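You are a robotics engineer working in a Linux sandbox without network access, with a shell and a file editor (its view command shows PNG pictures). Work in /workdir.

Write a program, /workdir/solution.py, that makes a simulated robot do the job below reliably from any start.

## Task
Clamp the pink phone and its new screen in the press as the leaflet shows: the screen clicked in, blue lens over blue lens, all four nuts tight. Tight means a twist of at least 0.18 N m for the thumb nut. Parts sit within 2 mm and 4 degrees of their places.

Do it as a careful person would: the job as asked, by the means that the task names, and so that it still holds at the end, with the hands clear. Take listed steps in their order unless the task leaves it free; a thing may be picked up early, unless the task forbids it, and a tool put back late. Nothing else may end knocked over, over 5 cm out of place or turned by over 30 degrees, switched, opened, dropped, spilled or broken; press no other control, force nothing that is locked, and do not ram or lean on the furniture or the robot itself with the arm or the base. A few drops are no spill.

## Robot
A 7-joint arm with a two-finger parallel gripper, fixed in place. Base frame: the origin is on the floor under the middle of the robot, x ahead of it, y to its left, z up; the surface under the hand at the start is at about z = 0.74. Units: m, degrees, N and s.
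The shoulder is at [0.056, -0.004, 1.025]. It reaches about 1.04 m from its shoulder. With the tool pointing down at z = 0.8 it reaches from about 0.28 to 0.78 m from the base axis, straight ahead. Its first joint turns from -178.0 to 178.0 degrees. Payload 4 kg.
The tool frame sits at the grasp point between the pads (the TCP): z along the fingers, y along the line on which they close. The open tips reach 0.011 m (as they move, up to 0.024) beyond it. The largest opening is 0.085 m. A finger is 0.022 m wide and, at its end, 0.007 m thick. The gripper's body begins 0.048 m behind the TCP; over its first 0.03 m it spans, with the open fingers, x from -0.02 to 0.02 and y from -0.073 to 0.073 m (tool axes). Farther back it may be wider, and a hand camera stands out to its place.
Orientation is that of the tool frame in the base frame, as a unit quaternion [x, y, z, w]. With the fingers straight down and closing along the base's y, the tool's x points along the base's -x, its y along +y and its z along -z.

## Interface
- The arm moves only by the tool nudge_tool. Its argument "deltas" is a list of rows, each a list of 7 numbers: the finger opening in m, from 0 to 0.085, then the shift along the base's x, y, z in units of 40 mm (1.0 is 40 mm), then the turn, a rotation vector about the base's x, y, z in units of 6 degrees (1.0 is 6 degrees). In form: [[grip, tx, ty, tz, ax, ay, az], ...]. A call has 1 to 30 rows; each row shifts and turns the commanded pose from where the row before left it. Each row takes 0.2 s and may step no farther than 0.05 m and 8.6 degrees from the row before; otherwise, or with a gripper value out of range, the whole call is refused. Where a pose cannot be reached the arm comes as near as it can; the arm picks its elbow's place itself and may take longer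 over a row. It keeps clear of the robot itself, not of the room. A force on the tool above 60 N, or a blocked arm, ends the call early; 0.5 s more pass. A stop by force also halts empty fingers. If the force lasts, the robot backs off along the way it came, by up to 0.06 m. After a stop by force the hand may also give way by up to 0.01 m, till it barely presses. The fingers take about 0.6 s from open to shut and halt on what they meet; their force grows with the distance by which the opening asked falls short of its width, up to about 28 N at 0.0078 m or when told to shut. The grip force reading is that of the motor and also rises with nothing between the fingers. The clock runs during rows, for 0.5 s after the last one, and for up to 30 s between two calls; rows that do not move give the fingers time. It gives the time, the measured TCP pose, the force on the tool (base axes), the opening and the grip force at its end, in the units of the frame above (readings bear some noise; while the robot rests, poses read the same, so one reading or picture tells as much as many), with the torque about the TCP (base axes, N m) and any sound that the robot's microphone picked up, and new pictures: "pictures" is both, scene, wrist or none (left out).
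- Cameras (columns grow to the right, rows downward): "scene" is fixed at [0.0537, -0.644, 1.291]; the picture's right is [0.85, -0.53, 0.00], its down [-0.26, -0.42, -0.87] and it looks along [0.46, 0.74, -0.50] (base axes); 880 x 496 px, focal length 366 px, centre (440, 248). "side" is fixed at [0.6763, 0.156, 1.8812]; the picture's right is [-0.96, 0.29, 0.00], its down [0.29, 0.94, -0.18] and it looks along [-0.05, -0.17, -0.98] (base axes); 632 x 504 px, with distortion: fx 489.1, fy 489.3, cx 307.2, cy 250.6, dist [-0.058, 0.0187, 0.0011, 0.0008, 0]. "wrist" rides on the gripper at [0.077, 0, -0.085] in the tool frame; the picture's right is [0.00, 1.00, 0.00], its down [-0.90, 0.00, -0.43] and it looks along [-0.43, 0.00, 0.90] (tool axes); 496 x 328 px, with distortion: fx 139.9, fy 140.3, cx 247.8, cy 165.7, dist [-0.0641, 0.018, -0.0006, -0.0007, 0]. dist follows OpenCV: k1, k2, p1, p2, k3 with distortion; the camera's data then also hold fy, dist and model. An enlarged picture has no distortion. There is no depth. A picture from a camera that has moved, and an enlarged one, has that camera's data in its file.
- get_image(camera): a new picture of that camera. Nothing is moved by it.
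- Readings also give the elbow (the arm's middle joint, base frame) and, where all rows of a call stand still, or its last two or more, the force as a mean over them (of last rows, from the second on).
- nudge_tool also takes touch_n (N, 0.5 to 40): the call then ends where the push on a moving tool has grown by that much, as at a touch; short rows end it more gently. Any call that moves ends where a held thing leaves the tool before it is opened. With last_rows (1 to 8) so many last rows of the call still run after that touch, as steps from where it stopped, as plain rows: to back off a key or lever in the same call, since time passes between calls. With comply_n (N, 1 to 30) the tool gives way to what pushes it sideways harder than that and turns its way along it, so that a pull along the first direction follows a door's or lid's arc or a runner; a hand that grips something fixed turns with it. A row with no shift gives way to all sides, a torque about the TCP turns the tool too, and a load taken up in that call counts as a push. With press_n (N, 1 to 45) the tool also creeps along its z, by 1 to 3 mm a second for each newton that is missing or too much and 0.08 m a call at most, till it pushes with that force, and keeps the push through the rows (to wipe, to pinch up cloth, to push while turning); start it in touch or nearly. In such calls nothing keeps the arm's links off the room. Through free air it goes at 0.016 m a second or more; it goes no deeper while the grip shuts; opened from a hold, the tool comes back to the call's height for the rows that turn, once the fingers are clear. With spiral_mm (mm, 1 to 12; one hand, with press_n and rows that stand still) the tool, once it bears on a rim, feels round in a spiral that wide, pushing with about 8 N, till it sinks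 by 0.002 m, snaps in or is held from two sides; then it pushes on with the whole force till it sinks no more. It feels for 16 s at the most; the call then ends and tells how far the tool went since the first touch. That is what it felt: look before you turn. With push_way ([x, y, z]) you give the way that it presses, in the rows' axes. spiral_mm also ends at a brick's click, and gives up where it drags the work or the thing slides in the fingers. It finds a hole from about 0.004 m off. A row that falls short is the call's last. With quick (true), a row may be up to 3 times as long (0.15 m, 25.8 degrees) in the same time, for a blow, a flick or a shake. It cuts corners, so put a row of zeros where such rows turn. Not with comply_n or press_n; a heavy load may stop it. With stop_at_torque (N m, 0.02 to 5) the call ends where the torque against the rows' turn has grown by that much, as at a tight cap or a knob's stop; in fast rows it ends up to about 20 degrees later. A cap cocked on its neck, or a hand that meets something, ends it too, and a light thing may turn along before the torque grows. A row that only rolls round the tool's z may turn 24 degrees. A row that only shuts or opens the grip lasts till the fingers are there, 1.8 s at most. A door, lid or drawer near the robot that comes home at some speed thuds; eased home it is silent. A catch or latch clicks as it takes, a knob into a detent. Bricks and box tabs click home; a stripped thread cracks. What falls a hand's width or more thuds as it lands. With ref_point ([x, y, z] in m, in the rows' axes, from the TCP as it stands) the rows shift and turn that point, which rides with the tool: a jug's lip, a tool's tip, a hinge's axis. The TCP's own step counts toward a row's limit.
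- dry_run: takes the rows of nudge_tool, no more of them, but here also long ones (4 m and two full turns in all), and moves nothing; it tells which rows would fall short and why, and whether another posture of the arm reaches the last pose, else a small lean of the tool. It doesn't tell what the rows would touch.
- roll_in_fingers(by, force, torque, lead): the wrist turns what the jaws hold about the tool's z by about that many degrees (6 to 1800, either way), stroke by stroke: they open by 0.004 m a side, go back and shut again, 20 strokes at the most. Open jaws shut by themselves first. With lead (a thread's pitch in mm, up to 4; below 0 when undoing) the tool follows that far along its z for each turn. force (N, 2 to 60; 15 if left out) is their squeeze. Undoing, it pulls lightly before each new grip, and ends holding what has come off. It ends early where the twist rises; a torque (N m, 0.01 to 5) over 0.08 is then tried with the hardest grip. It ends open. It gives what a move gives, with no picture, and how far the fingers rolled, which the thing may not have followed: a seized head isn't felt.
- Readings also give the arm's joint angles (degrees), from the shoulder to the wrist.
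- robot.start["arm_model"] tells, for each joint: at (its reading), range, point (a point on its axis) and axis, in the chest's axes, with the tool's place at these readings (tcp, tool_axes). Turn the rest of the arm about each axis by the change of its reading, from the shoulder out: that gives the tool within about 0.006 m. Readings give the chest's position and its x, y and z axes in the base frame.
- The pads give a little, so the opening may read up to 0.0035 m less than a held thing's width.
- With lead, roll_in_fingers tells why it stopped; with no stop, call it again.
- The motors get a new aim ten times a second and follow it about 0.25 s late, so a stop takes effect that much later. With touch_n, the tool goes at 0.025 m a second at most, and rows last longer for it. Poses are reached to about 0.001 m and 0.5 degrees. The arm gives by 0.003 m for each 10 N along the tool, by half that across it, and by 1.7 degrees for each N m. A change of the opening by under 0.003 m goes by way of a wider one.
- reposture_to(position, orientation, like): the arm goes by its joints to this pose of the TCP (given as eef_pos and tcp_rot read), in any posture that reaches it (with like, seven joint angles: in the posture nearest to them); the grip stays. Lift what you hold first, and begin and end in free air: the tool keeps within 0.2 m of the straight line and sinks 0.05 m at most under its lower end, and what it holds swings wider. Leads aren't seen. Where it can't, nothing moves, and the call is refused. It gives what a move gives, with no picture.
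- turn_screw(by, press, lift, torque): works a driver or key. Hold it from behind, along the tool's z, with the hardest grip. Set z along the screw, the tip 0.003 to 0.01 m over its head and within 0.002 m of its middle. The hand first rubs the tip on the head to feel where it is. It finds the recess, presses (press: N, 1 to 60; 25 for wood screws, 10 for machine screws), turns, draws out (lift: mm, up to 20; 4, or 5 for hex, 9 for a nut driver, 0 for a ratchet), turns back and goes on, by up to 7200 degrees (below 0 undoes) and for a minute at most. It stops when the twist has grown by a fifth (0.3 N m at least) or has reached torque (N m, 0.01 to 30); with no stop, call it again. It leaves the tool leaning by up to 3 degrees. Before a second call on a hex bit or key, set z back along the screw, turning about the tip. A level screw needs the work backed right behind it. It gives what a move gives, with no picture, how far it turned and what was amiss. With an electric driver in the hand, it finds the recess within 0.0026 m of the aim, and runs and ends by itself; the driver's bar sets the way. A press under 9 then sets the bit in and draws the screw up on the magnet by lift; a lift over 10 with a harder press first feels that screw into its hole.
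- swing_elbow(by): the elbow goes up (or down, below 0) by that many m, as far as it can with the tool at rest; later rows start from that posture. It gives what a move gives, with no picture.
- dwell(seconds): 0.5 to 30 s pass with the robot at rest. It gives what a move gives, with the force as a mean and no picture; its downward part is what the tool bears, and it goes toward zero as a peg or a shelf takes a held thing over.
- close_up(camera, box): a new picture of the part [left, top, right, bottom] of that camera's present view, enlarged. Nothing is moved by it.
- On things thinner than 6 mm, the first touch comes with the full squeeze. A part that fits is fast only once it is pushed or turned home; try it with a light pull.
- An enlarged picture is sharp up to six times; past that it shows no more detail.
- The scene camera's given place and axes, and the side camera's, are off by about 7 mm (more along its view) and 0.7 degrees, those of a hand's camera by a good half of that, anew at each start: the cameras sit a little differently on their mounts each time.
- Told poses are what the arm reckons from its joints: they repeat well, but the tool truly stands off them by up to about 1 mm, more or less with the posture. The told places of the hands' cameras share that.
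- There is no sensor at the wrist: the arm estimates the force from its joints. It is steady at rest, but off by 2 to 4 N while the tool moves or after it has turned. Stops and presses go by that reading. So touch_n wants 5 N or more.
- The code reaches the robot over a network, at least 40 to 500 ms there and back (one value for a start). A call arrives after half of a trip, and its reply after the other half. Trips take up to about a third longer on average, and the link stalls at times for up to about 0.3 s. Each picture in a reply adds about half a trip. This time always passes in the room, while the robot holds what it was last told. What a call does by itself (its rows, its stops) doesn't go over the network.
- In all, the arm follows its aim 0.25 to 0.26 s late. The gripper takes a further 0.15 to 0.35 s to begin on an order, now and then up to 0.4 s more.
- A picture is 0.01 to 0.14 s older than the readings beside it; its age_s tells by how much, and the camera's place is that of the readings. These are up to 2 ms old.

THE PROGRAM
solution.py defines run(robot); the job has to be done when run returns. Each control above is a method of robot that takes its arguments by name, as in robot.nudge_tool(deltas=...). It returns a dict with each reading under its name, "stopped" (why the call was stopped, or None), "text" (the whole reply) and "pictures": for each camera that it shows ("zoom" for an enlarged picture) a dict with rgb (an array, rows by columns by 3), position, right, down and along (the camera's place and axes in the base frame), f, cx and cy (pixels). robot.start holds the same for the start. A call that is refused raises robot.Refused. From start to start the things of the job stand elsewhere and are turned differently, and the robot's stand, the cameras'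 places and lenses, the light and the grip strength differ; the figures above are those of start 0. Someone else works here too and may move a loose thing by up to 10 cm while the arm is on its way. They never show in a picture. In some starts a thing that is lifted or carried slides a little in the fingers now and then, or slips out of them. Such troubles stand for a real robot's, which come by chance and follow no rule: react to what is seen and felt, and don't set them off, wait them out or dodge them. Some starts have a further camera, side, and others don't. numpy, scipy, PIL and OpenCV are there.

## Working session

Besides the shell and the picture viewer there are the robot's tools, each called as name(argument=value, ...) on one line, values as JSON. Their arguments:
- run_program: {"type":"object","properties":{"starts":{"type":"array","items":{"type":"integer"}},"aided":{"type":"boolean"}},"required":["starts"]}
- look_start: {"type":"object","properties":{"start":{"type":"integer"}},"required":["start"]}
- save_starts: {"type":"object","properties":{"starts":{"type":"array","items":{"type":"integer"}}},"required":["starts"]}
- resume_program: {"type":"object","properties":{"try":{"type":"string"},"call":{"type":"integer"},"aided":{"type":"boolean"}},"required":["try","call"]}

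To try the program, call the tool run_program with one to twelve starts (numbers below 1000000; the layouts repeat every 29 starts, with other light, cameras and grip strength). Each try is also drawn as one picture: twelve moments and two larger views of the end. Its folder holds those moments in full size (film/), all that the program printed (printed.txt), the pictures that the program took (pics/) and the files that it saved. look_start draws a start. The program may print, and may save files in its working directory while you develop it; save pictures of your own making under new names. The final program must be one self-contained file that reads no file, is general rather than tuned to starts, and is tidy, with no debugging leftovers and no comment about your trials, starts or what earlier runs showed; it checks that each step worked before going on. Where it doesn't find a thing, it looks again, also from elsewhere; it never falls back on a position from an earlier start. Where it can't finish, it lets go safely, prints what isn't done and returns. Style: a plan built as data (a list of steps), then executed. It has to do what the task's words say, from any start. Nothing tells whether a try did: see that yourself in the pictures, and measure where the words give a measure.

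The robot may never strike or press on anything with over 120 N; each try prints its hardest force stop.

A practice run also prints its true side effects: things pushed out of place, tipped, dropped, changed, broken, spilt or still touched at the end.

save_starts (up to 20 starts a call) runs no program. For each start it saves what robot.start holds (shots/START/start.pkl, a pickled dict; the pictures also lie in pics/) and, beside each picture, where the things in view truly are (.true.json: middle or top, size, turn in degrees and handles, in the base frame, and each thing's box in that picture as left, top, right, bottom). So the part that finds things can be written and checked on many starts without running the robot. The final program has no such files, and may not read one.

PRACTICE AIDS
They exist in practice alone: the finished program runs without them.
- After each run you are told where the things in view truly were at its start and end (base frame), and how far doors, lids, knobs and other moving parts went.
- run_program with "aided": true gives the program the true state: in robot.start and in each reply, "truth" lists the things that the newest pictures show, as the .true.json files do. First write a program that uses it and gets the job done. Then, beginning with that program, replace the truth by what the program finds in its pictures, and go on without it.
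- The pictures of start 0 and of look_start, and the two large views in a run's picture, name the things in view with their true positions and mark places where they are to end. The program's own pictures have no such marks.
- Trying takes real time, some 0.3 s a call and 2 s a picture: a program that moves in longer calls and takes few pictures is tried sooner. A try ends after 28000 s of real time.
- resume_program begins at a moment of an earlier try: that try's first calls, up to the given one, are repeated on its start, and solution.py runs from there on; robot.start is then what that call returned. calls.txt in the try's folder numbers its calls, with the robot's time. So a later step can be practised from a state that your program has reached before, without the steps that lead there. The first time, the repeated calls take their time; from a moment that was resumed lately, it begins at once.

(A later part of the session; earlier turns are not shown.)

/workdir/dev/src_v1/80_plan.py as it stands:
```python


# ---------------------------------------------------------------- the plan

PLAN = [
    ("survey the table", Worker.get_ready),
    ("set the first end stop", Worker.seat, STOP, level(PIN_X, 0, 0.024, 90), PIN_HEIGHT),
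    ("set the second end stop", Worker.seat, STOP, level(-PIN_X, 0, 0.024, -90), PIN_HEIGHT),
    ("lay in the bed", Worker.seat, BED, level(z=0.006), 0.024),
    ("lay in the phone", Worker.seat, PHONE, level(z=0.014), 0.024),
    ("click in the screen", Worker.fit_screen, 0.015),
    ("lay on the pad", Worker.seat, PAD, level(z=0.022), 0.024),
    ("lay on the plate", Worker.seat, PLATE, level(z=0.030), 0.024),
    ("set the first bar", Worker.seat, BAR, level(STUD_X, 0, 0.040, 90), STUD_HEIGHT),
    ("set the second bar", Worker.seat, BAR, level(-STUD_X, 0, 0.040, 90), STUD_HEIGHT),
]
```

```bash
cd /workdir; cat dev/src/60_bench.py dev/src/65_grip.py
```

```text
# ---------------------------------------------------------------- what is known of the table

TABLE_HEIGHT = 0.74
CORNERS = np.array([(1, 1), (-1, -1), (1, -1), (-1, 1)])
POSTS = np.array([((x - 0.003, y - 0.003, 0.0), (x + 0.003, y + 0.003, height))
                  for place, height in (((STUD_X, STUD_Y), STUD_HEIGHT), ((PIN_X, PIN_Y), PIN_HEIGHT))
                  for x, y in CORNERS * place])
POST_POINTS = np.vstack([np.mgrid[low[0]:high[0]:2j, low[1]:high[1]:2j, 0:high[2]:7j].reshape(3, -1).T
                         for low, high in POSTS])
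KIT = {STOP: 2, BED: 1, PHONE: 1, SCREEN: 1, PAD: 1, PLATE: 1, BAR: 2, NUT: 4}


def distance_to(boxes, points):
    """The least distance between any of the points and any of the boxes."""
    outside = np.maximum(np.maximum(boxes[:, :1] - points, points - boxes[:, 1:]), 0.0)
    return np.sqrt((outside ** 2).sum(2).min(initial=1.0))


def overlap(first, second):
    """Whether two things take up the same room."""
    points = carry(inverse(first.pose) @ second.pose, second.kind.solid)
    inside = np.zeros(len(points), bool)
    for low, high in first.kind.boxes:
        inside |= ((points > low + (0.002, 0.002, -0.008)) & (points < high + (-0.002, -0.002, 0.003))).all(1)
    return inside.mean() > 0.15


class Bench:
    """The press, the leaflet and the parts, as last seen."""

    def __init__(self):
        self.press = self.leaflet = self.bare = self.cells = self.border = None
        self.loose, self.seated, self.spacers = [], [], []

    @property
    def table(self):
        return self.press[2, 3] - PRESS.thickness

    def cover(self, but=None):
        """A function that tells which points are hidden by the things other than one."""
        things = [(self.press, POSTS)] + [(part.pose, part.kind.boxes + ((0, 0, 0), (0, 0, -0.0005)))
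                                          for part in self.loose + self.seated if part is not but]
        if self.leaflet is not None:
            things.append((self.leaflet @ pose(rotation=turn((LEAFLET.slope, 0, 0))),
                           LEAFLET.boxes + ((-0.004, -0.004, -0.004), (0.004, 0.004, 0.004))))

        def hidden(view, points):
            return np.any([view.hidden_by(frame, boxes, points) for frame, boxes in things], 0)
        return hidden

    def clearance(self, tools, boxes, but=None):
        """The least distance of boxes that ride with the tool from the things, and from the table."""
        points = np.vstack([carry(self.press, POST_POINTS), carry(self.press, PRESS.solid),
                            carry(self.leaflet, LEAFLET.solid)]
                           + [carry(part.pose, part.kind.solid) for part in self.loose + self.seated if part is not but])
        least = 1.0
        for tool in tools:
            local = carry(inverse(tool), points)
            least = min(least, distance_to(boxes, local[(np.abs(local[:, :2]) < 0.16).all(1)]))
            lowest = np.minimum(boxes[:, 0] * tool[2, :3], boxes[:, 1] * tool[2, :3]).sum(1) + tool[2, 3]
            least = min(least, lowest[4:].min() - self.table - SPACER)
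        return least

    def map_table(self, views):
        """Note where the table is bare, going by its colour around the press."""
        around = carry(self.press, edge_points(rectangle(0.26, 0.16), 0.005, False)[0] - UP * PRESS.thickness)
        own = np.nanmedian(np.array(hues(colours_at(views, around, None))[:2]).reshape(2, -1), 1)
        maps = [top_view(view, self.table, AREA, 0.005) for view in views]
        red, blue, _ = hues(np.array([colours for colours, _ in maps]))
        bare = (np.hypot(red - own[0], blue - own[1]) < 0.17).any(0).astype(np.uint8)
        _, labels, stats, _ = cv2.connectedComponentsWithStats(cv2.morphologyEx(bare, cv2.MORPH_OPEN, np.ones((3, 3))))
        self.bare, self.cells = labels == 1 + stats[1:, cv2.CC_STAT_AREA].argmax(), maps[0][1]
        self.border = cv2.convexHull(self.cells[self.bare][:, :2].astype(np.float32))

    def on_table(self, frame):
        return cv2.pointPolygonTest(self.border, (frame[0, 3], frame[1, 3]), True) > 0.005

    def on_press(self, part):
        return distance_to(PRESS.boxes, carry(inverse(self.press), carry(part.pose, part.kind.solid)) * (1, 1, 0)) == 0

    def as_laid_out(self, part):
        return abs(part.pose[2, 3] - part.kind.thickness - part.kind.rests - self.table) < 0.003

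    def remeasure(self, views, part, guess, shift, lift, lean):
        spin = min(15.0, np.degrees(min(shift, 0.008) / part.kind.radius))
        return measure(views, part.kind, guess, (shift, shift, lift, lean, lean, spin),
                       (0.02, 0.02, lift / 2, lean, lean, 20.0), self.cover(part))

    def note_spacer(self, part):
        """Remember the spacer from which a broad part is taken."""
        if part.kind.radius > 0.06 and self.as_laid_out(part) and not self.on_press(part):
            self.spacers.append(level(*part.pose[:2, 3], self.table + SPACER, yaw_of(part.pose)))

    def free_spots(self, part, shoulder):
        """Poses for a part in easy reach, the nearest first: the thin screen on a spacer, or on the bare table."""
        kind = part.kind
        if kind is SCREEN:
            yield from (spacer @ level(z=kind.thickness, yaw=yaw) for spacer in self.spacers for yaw in (0, 180))
        room = cv2.distanceTransform(self.bare.astype(np.uint8), cv2.DIST_L2, 5) * 0.005
        spots = self.cells[::3, ::3][room[::3, ::3] > kind.radius + 0.015]
        spots = spots[np.abs(np.linalg.norm(spots[:, :2] - shoulder[:2], axis=1) - 0.52) < 0.13]
        for other in self.loose:
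            if other is not part:
                apart = np.linalg.norm(spots[:, :2] - other.pose[:2, 3], axis=1)
                spots = spots[apart > kind.radius + other.kind.radius + 0.015]
        for spot in spots[np.argsort(np.linalg.norm(spots - part.pose[:3, 3], axis=1))]:
            for swing in (0, -30, 30, -60, 60):
                yield level(*spot[:2], self.table + kind.thickness, yaw_of(part.pose) + swing)

    def find_leaflet(self, views):
        face = np.mgrid[-0.2:0.2:9j, 0.01:0.31:7j, 0:1].reshape(3, -1).T
        ring = edge_points(rectangle(0.45, 0.352, at=(0.0, 0.161)), 0.04, False)[0]
        weights = np.r_[np.full(len(face), 1 / len(face)), np.full(len(ring), -1 / len(ring))]
        places = np.mgrid[0.4:0.95:0.015, -0.4:0.6:0.02, self.table:1:1].reshape(3, -1).T
        best = []
        for yaw in range(-120, -59, 6):
            shape = carry(level(yaw=yaw), np.vstack([face, ring]) @ turn((LEAFLET.slope, 0, 0)).T)
            tints = np.array([white(*hues(view.sample(view.project(places[:, None] + shape)))) for view in views])
            scores = np.nansum(tints, 0) / np.maximum(np.isfinite(tints).sum(0), 1) @ weights
            best.append((scores.max(), *places[scores.argmax()], yaw))
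        seen = measure(views, LEAFLET, level(*max(best)[1:]), (0.025, 0.02, 0.002, 2.0, 0.0, 6.0),
                       (0.05, 0.05, 0.002, 2.0, 0.2, 10.0))
        if seen.fit < 0.3:
            raise Trouble("the leaflet is not clearly seen")
        self.leaflet = seen.pose

    def missing(self):
        return {kind: count - sum(part.kind is kind for part in self.seated + self.loose) for kind, count in KIT.items()}

    def admit(self, sightings, least):
        """Add to the loose parts the best sightings that are of a missing kind and have room where they are."""
        for sighting in sorted(sightings, key=lambda seen: -seen.quality - 0.1 * self.as_laid_out(seen)):
            others = [Sighting(PRESS, self.press)] + self.seated + self.loose
            if (self.missing()[sighting.kind] and sighting.quality > least and self.on_table(sighting.pose)
                    and not any(overlap(other, sighting) for other in others)):
                self.loose.append(sighting)

    def take_stock(self, views):
        """Find the parts that are not yet in the press: lying flat, or else wherever they may have fallen."""
        self.loose = []
        for layers, doubt, lean, least in (([(0.0, SPACER)], 0.002, 0.0, 0.45),
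                                           ([(0.005, 0.015, 0.025), (0.035, 0.045, 0.055)], 0.006, 10.0, 0.3)):
            self.admit([sighting for kind, count in self.missing().items() if count for supports in layers
                        for sighting in find(views, kind, np.add(supports, self.table + kind.thickness), KIT[kind],
                                             doubt, lean, self.cover())], least)


# ---------------------------------------------------------------- ways to hold a part

@dataclass
class Grip:
    """A pinch across a part. The hand may lean about the line on which the fingers close, come in
    twisted, so that the part turns as they close, and take the part off its middle."""
    kind: Kind
    heading: float
    width: float
    lean: float = 0.0
    twist: float = 0.0
    along: float = 0.0

    @property
    def opening(self):
        return min(WIDEST, self.width + 0.014 + 0.05 * np.tan(np.radians(abs(self.twist))))

    @property
    def hold(self):
        """The tool in the part's frame once the fingers are shut."""
        rotation = turn(UP * self.heading) @ FINGERS_DOWN[:3, :3] @ turn((0, self.lean, 0))
        tip = np.array([self.along, 0.0, self.kind.hang - self.kind.thickness])
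        return pose(tip - rotation[:, 2] * tip_reach(self.width), rotation)

    def tool(self, frame, table):
        """Where the tool takes a part that lies at this pose, its finger tips clear of the table."""
        tool = frame @ level(yaw=self.twist) @ self.hold
        lowest = carry(tool, [(side * 0.011, 0, tip_reach(self.width)) for side in (-1, 1)])[:, 2].min()
        return shifted(tool, UP * max(0.0, table + min(0.004, frame[2, 3] - table - 0.002) - lowest))


def upright_grips(kind):
    return [Grip(kind, heading, width) for heading, width in kind.grips]


def all_grips(kind):
    """The plainest first."""
    shifts = (0.0, -0.012, 0.012, -0.024, 0.024) if kind.period == 180 else (0.0,)
    grips = [Grip(kind, heading, width, lean, twist, along) for heading, width in kind.grips
             for lean in range(-54, 55, 3) for along in shifts
             for twist in ((0, -10, 10, -20, 20) if width < 0.025 else (0,))]
    return sorted(grips, key=lambda grip: abs(grip.lean) + 0.8 * abs(grip.twist) + 1500 * abs(grip.along))
```

```bash
cd /workdir; cat dev/src/70_work.py
```

```text
# ---------------------------------------------------------------- looking, moving and handling

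def expect(stopped):
    if stopped:
        raise Trouble(f"the arm stopped short ({stopped})")


class Handler:
    """Finds parts, picks them up and sets them down."""

    def __init__(self, robot):
        self.arm = Arm(robot)
        self.camera = Camera(robot, self.arm)
        self.bench = Bench()
        self.held = self.in_hand = self.width = None
        self.blocked = []       # poses of the tool that did not work out
        self.viewpoints = cycle(((0, 0.40, 0.57), (10, 0.34, 0.50), (-8, 0.36, 0.64), (4, 0.44, 0.45)))

    def travel(self, target):
        """Up, over the things and down to the target."""
        arm, bench = self.arm, self.bench
        boxes = hand_boxes(max(arm.grip, arm.opening))
        if self.held:
            points = carry(self.in_hand, self.held.kind.points)
            boxes = np.vstack([[(points.min(0), points.max(0))], boxes])
        for rise, pull in sorted(product((0.08, 0.115, 0.16, 0.22, 0.3), (0.0, 0.05, 0.1, 0.16)), key=sum):
            ups = [shifted(end, UP * max(0.0, bench.table + rise - end[2, 3])) for end in (arm.aim, target)]
            pulled = [shifted(up, -pull * turn(UP * arm.bearing(up[:3, 3]))[:, 0]) for up in ups]
            path = arm.sweep_path([ups[0], *pulled, ups[1]] if pull else ups)
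            if bench.clearance(path, boxes, self.held) > 0.012:
                break
        else:
            raise Trouble("there is no free way for the hand")
        expect(arm.line(ups[0]) or arm.follow(path) or arm.line(target) or arm.rest(1))
        arm.trim()

    def room(self, tool, opening, but=None):
        """The hand's clearance as it comes down to this pose; negative if it cannot get there."""
        if not self.arm.can_reach(tool) or any(np.abs(tool - other).max() < 0.006 for other in self.blocked):
            return -1.0
        return self.bench.clearance([shifted(tool, UP * rise) for rise in (0.0, 0.02, 0.04, 0.07)],
                                    hand_boxes(opening), but)

    def feel_top(self, frame, within=0.005):
        """How far above this pose the shut finger tips, which hover over it, meet a surface."""
        arm = self.arm
        tool = level(*frame[:2, 3], frame[2, 3] + tip_reach(0.0), yaw_of(arm.aim)) @ FINGERS_DOWN
        arm.set_grip(0.0)
        expect(arm.line(shifted(tool, UP * (within + 0.004)), 0.005, touch_n=10))
        touched = arm.lower(tool[2, 3] - within - 0.004)
        height = arm.pose[2, 3] - tool[2, 3]
        arm.lift(0.03)
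        if not touched:
            raise Trouble("there is nothing to be felt where it should be")
        return height

    # -- looking

    def lookouts(self):
        """Poses from which the camera overlooks the table, other ones at each call."""
        swing, height, distance = next(self.viewpoints)
        tools = []
        for bearing in range(swing - 42, swing + 40, 20):
            facing = turn(UP * bearing)
            position = np.r_[self.arm.shoulder[:2], TABLE_HEIGHT + height] + distance * facing[:, 0]
            rotation = facing @ turn((0, -10, 0)) @ turn(UP * 90) @ FINGERS_DOWN[:3, :3]
            tools.append(self.camera.tool_for(position, rotation))
        return tools

    def survey(self, tools):
        views = []
        for tool in tools:
            self.arm.sweep(tool)
            self.arm.rest(1)
            views.append(self.camera.look_wide())
        return views

    def look_round(self):
        tools = self.lookouts()
        self.arm.grip = WIDEST
        self.travel(tools[0])
        views = self.survey(tools)
        self.bench.map_table(views)
        self.bench.take_stock(views)

    def inspect(self, part, shift, lift, lean):
        """Measure a part that lies within these bounds of where it is thought to be."""
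        view = self.camera.look_at(carry(part.pose, part.kind.points), 0.006 + shift)
        return self.bench.remeasure([view], part, part.pose, shift, lift, lean)

    def locate(self, part):
        """Measure a loose part closely; if it lies higher, lower or askew, with a second picture."""
        arm, bench = self.arm, self.bench
        around = carry(part.pose, part.kind.points)
        views = [self.camera.look_at(around, 0.02)]
        seen = bench.remeasure(views, part, part.pose, 0.015, 0.002, 0.3)
        if seen.quality < 0.75 or not bench.as_laid_out(seen):
            expect(arm.line(shifted(arm.aim, turn(UP * arm.bearing(arm.aim[:3, 3])) @ (-0.035, 0.0, 0.035))) or arm.rest(1))
            views.append(self.camera.look_at(around, 0.025))
            seen = max((bench.remeasure(views, part, shifted(part.pose, UP * rise), 0.015, lift, lean)
                        for rise, (lift, lean) in product((0.0, -SPACER, SPACER), ((0.003, 0.3), (0.008, 12.0)))),
                       key=lambda sighting: sighting.quality - 0.01 * min(tilt_of(sighting.pose), 5))
        if seen.quality < 0.4:
            raise Trouble(f"the {part.kind.name} is not where it was seen")
        return seen.pose

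    def look_in_hand(self):
        """Measure the held part, which may have slid, and the press in one picture; returns the press."""
        arm, bench, part = self.arm, self.bench, self.held
        part.pose = arm.pose @ self.in_hand
        view = self.camera.look_at(np.vstack([carry(part.pose, part.kind.points),
                                              carry(bench.press, PRESS.points)]), 0.005)
        across = np.abs(self.in_hand[1, :2]) if part.kind is not NUT else np.zeros(2)
        firm, slid = (measure([view], part.kind, part.pose, spans, spans / 2, bench.cover(part))
                      for spans in (np.r_[0.003 - 0.002 * across, 0.0005, 0.3, 0.3, 1.0],
                                    np.r_[0.012 - 0.011 * across, 0.007, 0.5 + 12 * across, 1.0]))
        seen = slid if slid.outline > firm.outline + 0.1 else firm
        if seen.outline * (part.kind.plain or seen.looks) < 0.35 or seen.pose[:3, 0] @ part.pose[:3, 0] < 0:
            raise Trouble(f"the {part.kind.name} does not lie in the fingers as expected")
        part.pose, self.in_hand = seen.pose, inverse(view.tool) @ seen.pose
        tips = carry(inverse(self.in_hand), UP * tip_reach(self.width))
        if tilt_of(self.in_hand) > 6 or np.linalg.norm(tips[:2]) > 0.014 or tips[2] < -part.kind.thickness - 0.004:
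            raise Trouble(f"the {part.kind.name} has slid too far in the fingers")
        press = measure([view], PRESS, bench.press, (0.002, 0.002, 0.001, 0, 0, 0.5),
                        (0.001, 0.001, 0.0003, 0.05, 0.05, 0.3), bench.cover())
        return press.pose if press.fit > 0.4 else bench.press

    # -- picking up

    def pick(self, part, grip):
        """Take the part up; False if a close look shows that the grip has to be chosen anew."""
        arm, bench, kind = self.arm, self.bench, part.kind
        arm.grip = grip.opening
        planned = grip.tool(part.pose, bench.table)
        self.travel(shifted(planned, UP * (kind.thickness + 0.025)))
        before, part.pose = part.pose, self.locate(part)
        flip = 180.0 * (part.pose[:3, 0] @ before[:3, 0] < 0)
        tool = grip.tool(part.pose @ level(yaw=flip), bench.table)
        shift, rotation = gap(planned, tool)
        if np.linalg.norm(shift) > 0.008 or np.linalg.norm(rotation[:2]) > 4:
            return False
        self.blocked.append(planned)
        expect(arm.line(shifted(tool, UP * (kind.thickness + 0.02))))
        if arm.lower(tool[2, 3], 0.004, 10) or arm.settle(tool, 0.0, 0.0008):
            raise Trouble(f"the fingers met something on their way to the {kind.name}")
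        self.in_hand = inverse(arm.pose) @ part.pose @ level(yaw=grip.twist)
        arm.set_grip(grip.width - 0.009)
        self.held, self.width = part, grip.width
        self.check_hold()
        self.blocked.pop()
        bench.note_spacer(part)
        expect(arm.lift(0.03))
        self.check_hold()
        return True

    def holds(self):
        return self.held is not None and -0.005 < self.arm.opening - self.width < 0.002

    def check_hold(self):
        if not self.holds():
            raise Trouble(f"the {self.held.kind.name} is not in the fingers")

    def upright_way(self, part, frame, goals):
        """The best upright grip on a part at this pose, with the goal that it can be brought to."""
        arm, ways = self.arm, []
        for grip in upright_grips(part.kind):
            tool = grip.tool(frame, self.bench.table)
            room = self.room(tool, grip.opening, part)
            for goal in goals:
                if room > 0.003 and arm.can_reach(goal @ grip.hold):
                    roll = abs(arm.split(tool)[1]) + abs(arm.split(goal @ grip.hold)[1])
                    ways.append((roll / 100 - min(room, 0.01) * 300 + grip.width * 20, len(ways), grip, goal))
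        return min(ways)[2:] if ways else None

    def any_grip(self, part):
        for least, grip in product((0.003, 0.0005), all_grips(part.kind)):
            if self.room(grip.tool(part.pose, self.bench.table), grip.opening, part) > least:
                return grip
        self.blocked = []
        raise Trouble(f"the {part.kind.name} cannot be reached")

    def fetch(self, kind, goals):
        """Take a part of this kind with the hand upright, by way of a handier spot if need be."""
        bench = self.bench
        parts = [part for part in bench.loose if part.kind is kind]
        if not parts:
            raise Trouble(f"no {kind.name} is to be seen")
        part = min(parts, key=lambda part: (not bench.on_press(part), not self.upright_way(part, part.pose, goals),
                                            np.linalg.norm(part.pose[:3, 3] - self.arm.shoulder)))
        for _ in range(6):
            grip, goal = self.upright_way(part, part.pose, goals) or (self.any_grip(part), None)
            if self.pick(part, grip):
                if goal is not None:
                    return goal
                self.put_aside(lambda spot: self.upright_way(part, spot, goals))
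        raise Trouble(f"the {kind.name} cannot be taken upright")

    # -- setting down

    def let_go(self):
        arm = self.arm
        if self.held:
            self.held.pose, self.held = arm.pose @ self.in_hand, None
        arm.set_grip(arm.opening + 0.011)
        arm.lift(0.035)
        arm.aim = arm.pose

    def put_aside(self, suits=lambda spot: True):
        arm, part = self.arm, self.held
        for spot in self.bench.free_spots(part, arm.shoulder):
            tool = spot @ inverse(self.in_hand)
            if self.room(tool, self.width + 0.01, part) > 0.003 and suits(spot):
                break
        else:
            raise Trouble(f"there is no room to put the {part.kind.name} down")
        self.travel(shifted(tool, UP * 0.025))
        self.check_hold()
        if not arm.lower(tool[2, 3] - 0.005, 0.002) or arm.pose[2, 3] - tool[2, 3] > 0.008:
            self.blocked.append(tool)
            raise Trouble(f"the spot for the {part.kind.name} is not as it was seen")
        self.let_go()
        part.pose = spot

    def free_hand(self):
        """Set down whatever is in the fingers, aside or else where it is, and rise."""
        arm = self.arm
        arm.rest(1)
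        for _ in range(3):
            if self.holds():
                try:
                    self.put_aside()
                except Trouble:
                    arm.lift(0.02)
        if arm.opening > arm.grip + 0.003:
            arm.lower(self.bench.table, 0.003)
        self.let_go()
```

```bash
cd /workdir; cat dev/src/75_build.py dev/src/80_plan.py; cat solution.py; cat dev/harness.py; cat dev/dev_solution.py
```

```text
# ---------------------------------------------------------------- the steps of the job

class Worker(Handler):
    """Each step raises Trouble unless it is seen or felt to have worked, and may then be begun again."""

    def get_ready(self):
        """Find the press, calibrate the camera on it, feel its height, and find the leaflet and the parts."""
        arm, bench, camera = self.arm, self.bench, self.camera
        tools = self.lookouts()
        arm.grip = WIDEST
        arm.command("reposture_to", position=tools[0][:3, 3].tolist(),
                    orientation=Rotation.from_matrix(tools[0][:3, :3]).as_quat().tolist(),
                    like=[arm.bearing(tools[0][:3, 3]), 35, 0, 60, 0, 80, 90])
        views = self.survey(tools)
        top = TABLE_HEIGHT + PRESS.thickness
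        seen = max((sighting for view in views for sighting in find([view], PRESS, [top], 1, 0.01, 0.5)),
                   key=lambda sighting: sighting.quality, default=None)
        if not seen or seen.quality < 0.4:
            raise Trouble("the press is not seen")
        press = level(*seen.pose[:2, 3], top, wrap(yaw_of(seen.pose) + 90, 180) - 90)
        close = []
        for x, y, height, heading in ((0.05, -0.06, 0.16, 180), (0.03, 0.02, 0.11, 180), (0.06, -0.06, 0.11, 90),
                                      (-0.06, -0.06, 0.13, 90), (-0.05, -0.06, 0.16, 0), (-0.03, 0.02, 0.11, 0)):
            arm.sweep(press @ level(x, y, height, heading) @ FINGERS_DOWN)
            arm.rest(1)
            close.append(camera.look_at(carry(press, PRESS.points), 0.025))
        press = calibrate(camera, close, press)
        arm.line(press @ level(z=0.1) @ FINGERS_DOWN)
        press = shifted(press, UP * self.feel_top(press, 0.01))
        arm.lift(0.05)
        bench.press = calibrate(camera, close, press)
        bench.map_table(views)
        bench.find_leaflet(views)
        bench.take_stock(views)

    def recover(self):
        """After a mishap, empty the hand and see where everything is now."""
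        if self.bench.leaflet is None:
            self.arm.lift(max(0.0, TABLE_HEIGHT + 0.2 - self.arm.aim[2, 3]))
        else:
            self.free_hand()
            self.look_round()

    # -- building up the stack

    def line_up(self, place, rise):
        """Hold the part that high above its place in the press; returns the tool's pose with the part home."""
        expect(self.arm.line(shifted(self.bench.press @ place @ inverse(self.in_hand), UP * rise), 0.01))
        self.check_hold()
        return self.look_in_hand() @ place @ inverse(self.in_hand)

    def insert(self, kind, place, rim, short=0.0):
        """Fetch a part, lower it past the rim to its place, or at most `short` of it, and let it go."""
        arm, press = self.arm, self.bench.press
        turns = [0.0] if kind.lens else np.arange(0.0, 360.0, kind.period)
        place = inverse(press) @ self.fetch(kind, [press @ place @ level(yaw=yaw) for yaw in turns])
        part, bottom = self.held, place[2, 3] - kind.thickness
        over, enough = STUD_HEIGHT + 0.02 - bottom, short + min(0.003, (rim - bottom) / 2)
        self.travel(shifted(press @ place @ inverse(self.in_hand), UP * over))
        self.line_up(place, over)
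        for attempt in range(6):
            home = self.line_up(place, rim - bottom + 0.005)
            arm.settle(shifted(home, UP * (rim - bottom + 0.0018)), 0.0 if kind is NUT else kind.radius)
            arm.lower(home[2, 3] - 0.004)
            self.check_hold()
            if attempt and arm.pose[2, 3] - home[2, 3] > enough:
                arm.rest(2, press_n=12, spiral_mm=3)
                self.check_hold()
            if arm.pose[2, 3] - home[2, 3] <= enough:
                self.let_go()
                return part
            arm.lift(home[2, 3] + rim - bottom + 0.01 - arm.pose[2, 3], 0.003)
            arm.aim = arm.pose
        raise Trouble(f"the {kind.name} does not go into its place")

    def hover(self, part, target):
        """Hold the open hand over a place in the press, and return what lies about there."""
        grip, _ = self.upright_way(part, shifted(target, UP * 0.05), [target]) or (None, None)
        if grip is None:
            raise Trouble("the hand cannot get over the press")
        self.arm.grip = grip.opening
        self.travel(shifted(target @ grip.hold, UP * 0.04))

    def seen_at(self, part, target):
        seen = self.inspect(part, 0.004, 0.002, 1.0)
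        return seen.outline * seen.looks > 0.3 and seen.stray(target) < 0.004

    def seat(self, kind, place, rim):
        """Put a part in its place, unless it has fallen there."""
        bench = self.bench
        target, depth = bench.press @ place, rim - place[2, 3] + kind.thickness
        part = next((part for part in bench.loose if part.kind is kind and part.stray(target) < 0.008), None)
        if part:
            self.hover(part, target)
        if not (part and self.seen_at(part, target) and self.feel_top(target) < min(0.002, depth / 3)):
            part = self.insert(kind, place, rim)
            if not self.seen_at(part, target) or (depth < 0.004 and self.feel_top(target) > depth / 3):
                raise Trouble(f"the {kind.name} does not sit in its place")
        part.pose = target
        bench.loose.remove(part)
        bench.seated.append(part)

    def coax(self, part, target):
        """Slide a part to its place under two finger tips and push it down; returns how high it then stands."""
        arm, spread = self.arm, 0.025
        top = level(*part.pose[:2, 3], part.pose[2, 3] + tip_reach(spread), yaw_of(arm.aim)) @ FINGERS_DOWN
        slide = level(*target[:2, 3], 0, yaw_of(target)) @ inverse(level(*part.pose[:2, 3], 0, yaw_of(part.pose)))
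        arm.set_grip(spread)
        expect(arm.line(shifted(top, UP * 0.006), 0.005, touch_n=10))
        arm.lower(target[2, 3] + tip_reach(spread) - 0.005)
        arm.lift(-0.002)
        goal = (slide @ arm.pose)[:3, 3]
        arm.line(slide @ arm.aim, 0.0005)
        for _ in range(4):
            behind = (goal - arm.pose[:3, 3]) * (1, 1, 0)
            if np.linalg.norm(behind) > 0.0003:
                arm.line(shifted(arm.aim, behind), 0.0005)
        arm.lift(-0.008, 0.001)
        height = arm.pose[2, 3] - tip_reach(spread) - target[2, 3]
        arm.lift(0.012, 0.002)
        arm.grip = 0.07
        arm.lift(0.033, 0.005)
        arm.aim = arm.pose
        return height

    def fit_screen(self, height):
        """Lay the screen on the phone, lens over lens, and press it till it clicks."""
        arm, bench = self.arm, self.bench
        phone = bench.seated[-1]
        screen = next((part for part in bench.loose if part.kind is SCREEN and part.stray(phone.pose) < 0.02), None)
        if screen:
            self.hover(screen, phone.pose)
        else:
            self.hover(phone, phone.pose)
            seen = self.inspect(phone, 0.002, 0.0003, 0.1)
            if seen.stray(phone.pose) > 0.004:
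                raise Trouble("the phone does not lie as it should")
            phone.pose, arm.heard = seen.pose, ""
        target = level(*phone.pose[:2, 3], bench.press[2, 3] + height, yaw_of(phone.pose))
        screen = screen or self.insert(SCREEN, inverse(bench.press) @ target, 0.024, 0.004)
        for _ in range(8):
            seen = self.inspect(screen, 0.004, 0.002, 1.0)
            if seen.quality < 0.3 or seen.stray(target) > 0.02:
                raise Trouble("the screen does not lie on the phone, lens over lens")
            screen.pose = seen.pose
            if self.coax(screen, target) < 0.001 and "snap" in arm.heard:
                bench.loose.remove(screen)
                bench.seated.append(screen)
                return
        raise Trouble("the screen does not click in")

    # -- clamping

    def screw(self, place, torque):
        """Turn the nut on a stud down to its place, till the twist has risen to the torque."""
        arm, bench = self.arm, self.bench
        target = bench.press @ place
        nut = min((part for part in bench.seated if part.kind is NUT), key=lambda part: part.stray(target))
        grip = min(upright_grips(NUT), key=lambda grip: abs(arm.split(target @ grip.hold)[1]))
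        for _ in range(10):
            tool = level(*target[:2, 3], nut.pose[2, 3], yaw_of(target)) @ grip.hold
            arm.grip = grip.opening
            self.travel(shifted(tool, UP * 0.02))
            if arm.lower(tool[2, 3], 0.003, 10) or arm.settle(tool, 0.0, 0.0008):
                raise Trouble("the fingers met something on their way to the nut")
            reading = arm.command("roll_in_fingers", by=720, lead=THREAD_PITCH * 1000, torque=torque)
            arm.grip = grip.opening
            arm.lift(0.03)
            arm.aim = arm.pose
            height = self.feel_top(target, 0.008)
            nut.pose = shifted(target, UP * height)
            if "twist" in (reading["stopped"] or "") and height < 0.001:
                return
        raise Trouble("the nut does not come tight")

    def withdraw(self):
        self.arm.grip = WIDEST
        self.travel(self.lookouts()[2])


# ---------------------------------------------------------------- the plan

STUDS = CORNERS * (STUD_X, STUD_Y)      # in crosswise order
NUT_SET, NUT_DOWN = 0.0605, 0.054       # the top of a nut where its thread begins, and on the bar
SNUG, TIGHT = 0.06, 0.3                 # N m

# A place is the pose of a part's top face in the press; after it comes the height of the rim to be passed.
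PLAN = [
    ("survey the table", Worker.get_ready),
    ("set the first end stop", Worker.seat, STOP, level(PIN_X, 0, 0.024, 90), PIN_HEIGHT),
    ("set the second end stop", Worker.seat, STOP, level(-PIN_X, 0, 0.024, -90), PIN_HEIGHT),
    ("lay in the bed", Worker.seat, BED, level(z=0.006), STOP.thickness),
    ("lay in the phone", Worker.seat, PHONE, level(z=0.014), STOP.thickness),
    ("click in the screen", Worker.fit_screen, 0.015),
    ("lay on the pad", Worker.seat, PAD, level(z=0.022), STOP.thickness),
    ("lay on the plate", Worker.seat, PLATE, level(z=0.030), STOP.thickness),
    ("set the first bar", Worker.seat, BAR, level(STUD_X, 0, 0.040, 90), STUD_HEIGHT),
    ("set the second bar", Worker.seat, BAR, level(-STUD_X, 0, 0.040, 90), STUD_HEIGHT),
    *((f"set nut {number} on its stud", Worker.seat, NUT, level(*stud, NUT_SET), STUD_HEIGHT)
      for number, stud in enumerate(STUDS, 1)),
    *((f"{verb} nut {number}", Worker.screw, level(*stud, NUT_DOWN), torque)
      for verb, torque in (("run down", SNUG), ("tighten", TIGHT)) for number, stud in enumerate(STUDS, 1)),
    ("take the hand away", Worker.withdraw),
]
ATTEMPTS = 6


def carry_out(robot, worker, title, action, *arguments):
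    """Do one step, looking round and beginning again after a mishap; True if it got done."""
    for attempt in range(ATTEMPTS):
        try:
            if attempt:
                worker.recover()
            action(worker, *arguments)
            return True
        except (Trouble, robot.Refused) as trouble:
            print(f"{title}: {trouble}")
    return False


def run(robot):
    worker = Worker(robot)
    for number, step in enumerate(PLAN):
        if not carry_out(robot, worker, *step):
            carry_out(robot, worker, "let go", Worker.recover)
            print("Not done:", "; ".join(title for title, *_ in PLAN[number:]))
            return
    print("The phone and its screen are clamped in the press.")
import sys
sys.path.insert(0,'/workdir/dev')
from harness import *
def truth(w,px,names=('thumb nut','cross bar','pressure plate','white phone screen','pink phone body')):
    scene(w,px,r=45)
    ts=px.truth if isinstance(px.truth,list) else (px.truth or {}).get('things',[])
    out=[]
    for t in ts:
        if t['name'] in names:
            c=carry(inverse(w.bench.press),np.array(t['centre']))
            out.append(f"{t['name'].split()[-1]}{mm(c).tolist()} y{t.get('turn',t.get('yaw'))} t{t['tilt']}")
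    px.say('   TRUTH',' '.join(out))
def visit(w,px,k,by,torque,feel=False):
    arm,bench=w.arm,w.bench
    target=bench.press@level(*STUDS[k],NUT_DOWN)
    nut=min((p for p in bench.seated if p.kind is NUT),key=lambda p:p.stray(target))
    grip=upright_grips(NUT)[0]
    tool=level(*target[:2,3],nut.pose[2,3],arm.bearing(target[:3,3])+60)@grip.hold
    arm.grip=grip.opening
    w.travel(shifted(tool,UP*0.02))
    if arm.lower(tool[2,3],0.003,10) or arm.settle(tool,0.0,0.0008): px.say('!! met something')
    r=arm.command('roll_in_fingers',by=by,lead=1.0,torque=torque)
    arm.set_grip(grip.opening); arm.lift(0.03); arm.aim=arm.pose
    nut.pose=shifted(nut.pose,-UP*r['fingers rolled']/360*0.001)
    if feel: nut.pose=shifted(target,UP*w.feel_top(target,0.008))
    px.say(f"   VISIT nut {k} by {by} tq {torque}: rolled {r['fingers rolled']} {r['stopped']} h={mm(nut.pose[2,3]-target[2,3])} heard {arm.heard}"); arm.heard=''
    truth(w,px)
    return r,nut.pose[2,3]-target[2,3]
def run(robot):
    w,px=steps(robot,last=13)
    if sum(p.kind is NUT for p in w.bench.seated)<4: return
    truth(w,px); px.say(str(px.truth)[:600])
    v=int(abs(robot.start['pictures']['scene']['position'][0])*1e4)%4
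    print('variant',v); px.say('== variant',v)
    for k in range(4):
        h=0.0052
        for _ in range(5):
            r,h=visit(w,px,k,int(min(720,(h-0.0007)*360000)),0.08,True)
            if h<0.0011: break
    step,tq={0:(120,0.08),1:(720,0.08),2:(180,0.3),3:(720,0.3)}[v]
    todo=[0,1,2,3]
    for _ in range(9):
        for k in list(todo):
            r,h=visit(w,px,k,step,tq)
            if r['stopped']: todo.remove(k)
    for rnd in range(2):
        for k in range(4): visit(w,px,k,90,0.3,rnd==1)
    w.withdraw(); truth(w,px)
"""dev only: logging, state saving and resuming"""
import sys,pickle,time,traceback,copy,builtins
import numpy as np
import main
from main import *
np.set_printoptions(suppress=True,linewidth=200)
KINDS={k.name:k for k in [PRESS,LEAFLET,*KIT]}
TRUE={'end stop':'end stop','silicone bed':'silicone bed','phone':'pink phone body','screen':'white phone screen','pressing pad':'pressing pad','pressure plate':'pressure plate','cross bar':'cross bar','thumb nut':'thumb nut'}
def mm(v): return np.round(np.asarray(v)*1e3,1)
class Proxy:
    def __init__(s,robot,base=0): s.r=robot; s.start=robot.start; s.Refused=robot.Refused; s.n=base; s.log=open('trace.txt','w'); s.last=robot.start; s.truth=None; s.hook=None
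    def say(s,*a): s.log.write(' '.join(str(x) for x in a)+'\n'); s.log.flush()
    def __getattr__(s,name):
        f=getattr(s.r,name)
        def call(**k):
            if s.hook: s.hook(name,k)
            r=f(**k); s.n+=1
            if r.get('truth'): s.truth=r['truth']
            a={x:(len(y) if x=='deltas' else y) for x,y in k.items() if x not in ('position','orientation','like','camera')}
            if 'eef_pos' in r:
                s.last=r
                extra={x:y for x,y in r.items() if x not in ('time_s','eef_pos','tcp_rot','contact_force','torque','grip_width','gripper_force','joint angles','elbow','chest position','chest axes','text','pictures','stopped','truth','mean force') and not x.startswith('joints allow') and not x.startswith('stopped in')}
                a=' '.join(f'{x[:5]}={y}' for x,y in a.items())
                st=(r['stopped'] or '').replace('the force on the tool changed by as much as was asked','TOUCH').replace('stopped in ','')[:50].split('; the comm')[0]
                s.say(f"{s.n} {name[:5]} {a} t={r['time_s']} p={r['eef_pos']} F={r['contact_force']} w={r['grip_width']} j={np.round(r['joint angles']).astype(int).tolist()} {st} {extra or ''}".replace(', ',','))
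            else: s.say(s.n,name,a.get('box',''))
            return r
        return call
class Cam: pass
def strip(view):
    v=copy.copy(view); v.camera=Cam(); v.camera.error=view.camera.error.copy(); v.camera.mount=view.camera.mount; v.rgb=v.rgb.astype(np.uint8); return v
def dump_bench(b):
    d=dict(vars(b)); 
    for k in ('loose','seated'): d[k]=[(p.kind.name,p.pose.copy(),p.fit,p.looks) for p in d[k]]
    return d
def load_bench(d):
    b=Bench(); vars(b).update(d)
    for k in ('loose','seated'): setattr(b,k,[Sighting(KINDS[n],P,f,l) for n,P,f,l in d[k]])
    return b
def brief(x):
    if isinstance(x,Kind): return x.name
    if isinstance(x,Sighting): return f'<{x.kind.name} {mm(x.pose[:3,3])} yaw {yaw_of(x.pose):.1f} tilt {tilt_of(x.pose):.1f} q {x.fit:.2f}*{x.looks:.2f}>'
    if isinstance(x,Grip): return f'<grip h{x.heading:.0f} l{x.lean} t{x.twist} a{x.along}>'
    if isinstance(x,np.ndarray) and x.shape==(4,4): return f'[{mm(x[:3,3])} {yaw_of(x):.1f}]'
    if isinstance(x,float): return f'{x:.4f}'
    if isinstance(x,(bool,np.bool_,int,type(None),str)): return str(x)
    return '.'
def true_of(px,s):
    ts=px.truth if isinstance(px.truth,list) else (px.truth or {}).get('things',[])
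    ts=[t for t in ts if t['name']==TRUE.get(s.kind.name)]
    if not ts: return ''
    c=carry(s.pose,[0,s.kind.outline[:,1].max()/2+s.kind.outline[:,1].min()/2,-s.kind.thickness/2]); t=min(ts,key=lambda t:np.linalg.norm(t['centre']-c))
    return f"true-seen={mm(t['centre']-c)} tilt {t['tilt']}"
def setup(robot,state=None):
    st=pickle.load(open(state,'rb')) if state else None
    if st:
        for k in ('arm_model',): robot.start[k]=st['start'][k]
        robot.start['pictures']=dict(robot.start.get('pictures') or {}); robot.start['pictures']['wrist']=st['start']['pictures']['wrist']
    px=Proxy(robot,st['calls'] if st else 0); w=Worker(px)
    w.first=st['start'] if st else {k:robot.start[k] for k in ('arm_model','pictures')}
    if st:
        w.camera.error,w.camera.mount=st['error'],st['mount']; w.bench=load_bench(st['bench']); w.arm.grip=st['grip']
    orig=main.measure; w.records=[]
    def measure(views,kind,guess,spans,leeway,screen=None):
        r=orig(views,kind,guess,spans,leeway,screen)
        f=sys._getframe(1); who=f.f_code.co_name
        while who.startswith('<'): f=f.f_back; who=f.f_code.co_name
        if who not in ('find','calibrate','take_stock','hunt'):
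            d=inverse(guess)@r.pose
            px.say(f"   m{len(w.records):03d} {who} {kind.name} fit={r.fit:.2f} all={r.outline:.2f} looks={r.looks:.2f} d={mm(d[:3,3])} r={np.round(turn_of(d),1)} {true_of(px,r)}")
            pickle.dump(dict(views=[strip(v) for v in views],kind=kind.name,guess=guess,spans=spans,leeway=leeway,pose=r.pose,bench=dump_bench(w.bench)|dict(bare=None,cells=None),call=px.n,truth=px.truth),open(f'm{len(w.records):03d}.pkl','wb'))
            w.records.append(0)
        return r
    main.measure=measure
    def wrap_method(cls,name):
        f=getattr(cls,name)
        def g(self,*a,**k):
            px.say(f' > {name}',*map(brief,a)); r=f(self,*a,**k)
            if r is not None: px.say(f' < {name}',brief(r))
            return r
        setattr(cls,name,g)
    for name in ('pick','put_aside','feel_top','coax','recover','let_go','seen_at','line_up','study','tip_over'):
        if hasattr(Worker,name): wrap_method(Worker,name)
    ts=Bench.take_stock; w.stocks=0
    def take_stock(self,views,*a):
        pickle.dump(dict(views=[strip(v) for v in views],bench=dump_bench(self),call=px.n,truth=px.truth,args=a),open(f'stock{w.stocks}.pkl','wb')); w.stocks+=1
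        t=time.process_time(); ts(self,views,*a)
        px.say(f'   stock{w.stocks-1} cpu {time.process_time()-t:.0f} missing',[k.name for k,c in self.missing().items() if c])
        for p in self.loose: px.say('    ',brief(p))
    Bench.take_stock=take_stock
    return w,px
def save(w,px,name):
    pickle.dump(dict(start=w.first,calls=px.n,error=w.camera.error,mount=w.camera.mount,bench=dump_bench(w.bench),aim=w.arm.aim,grip=w.arm.grip),open(f'state_{name}.pkl','wb'))
def steps(robot,state=None,first=0,last=99,prepare=None):
    w,px=setup(robot,state); t0=time.time()
    if prepare: prepare(w,px)
    def log(*a): px.say('!!',*a); builtins.print(f'@{px.n}',str(a[0])[:130])
    main.print=log
    for i,step in enumerate(PLAN):
        if not first<=i<=last: continue
        px.say(f'== {i} {step[0]}')
        if not carry_out(px,w,*step): print('FAILED at',i); break
        save(w,px,i+1)
    else: print('DONE')
    print(f'real {time.time()-t0:.0f}s cpu {time.process_time():.0f}s')
    return w,px
def scene(w,px,at=None,r=35):
    at=w.bench.press[:3,3]+UP*0.02 if at is None else at
    sc=w.first['pictures']['scene']; p=carry(inverse(camera_pose(sc)),at); u,v=p[:2]/p[2]*sc['f']+(sc['cx'],sc['cy'])
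    px.close_up(camera='scene',box=[int(u-r),int(v-r*0.6),int(u+r),int(v+r*0.55)])
def news(r):
    std=('time_s','eef_pos','tcp_rot','contact_force','torque','grip_width','gripper_force','joint angles','elbow','chest','joints allow','mean force')
    return [l for l in r['text'].split('\n') if not l.startswith(std)]
import sys
sys.path.insert(0,'/workdir/dev')
from harness import *
def run(robot):
    w,px=steps(robot)
    scene(w,px,r=45)
```

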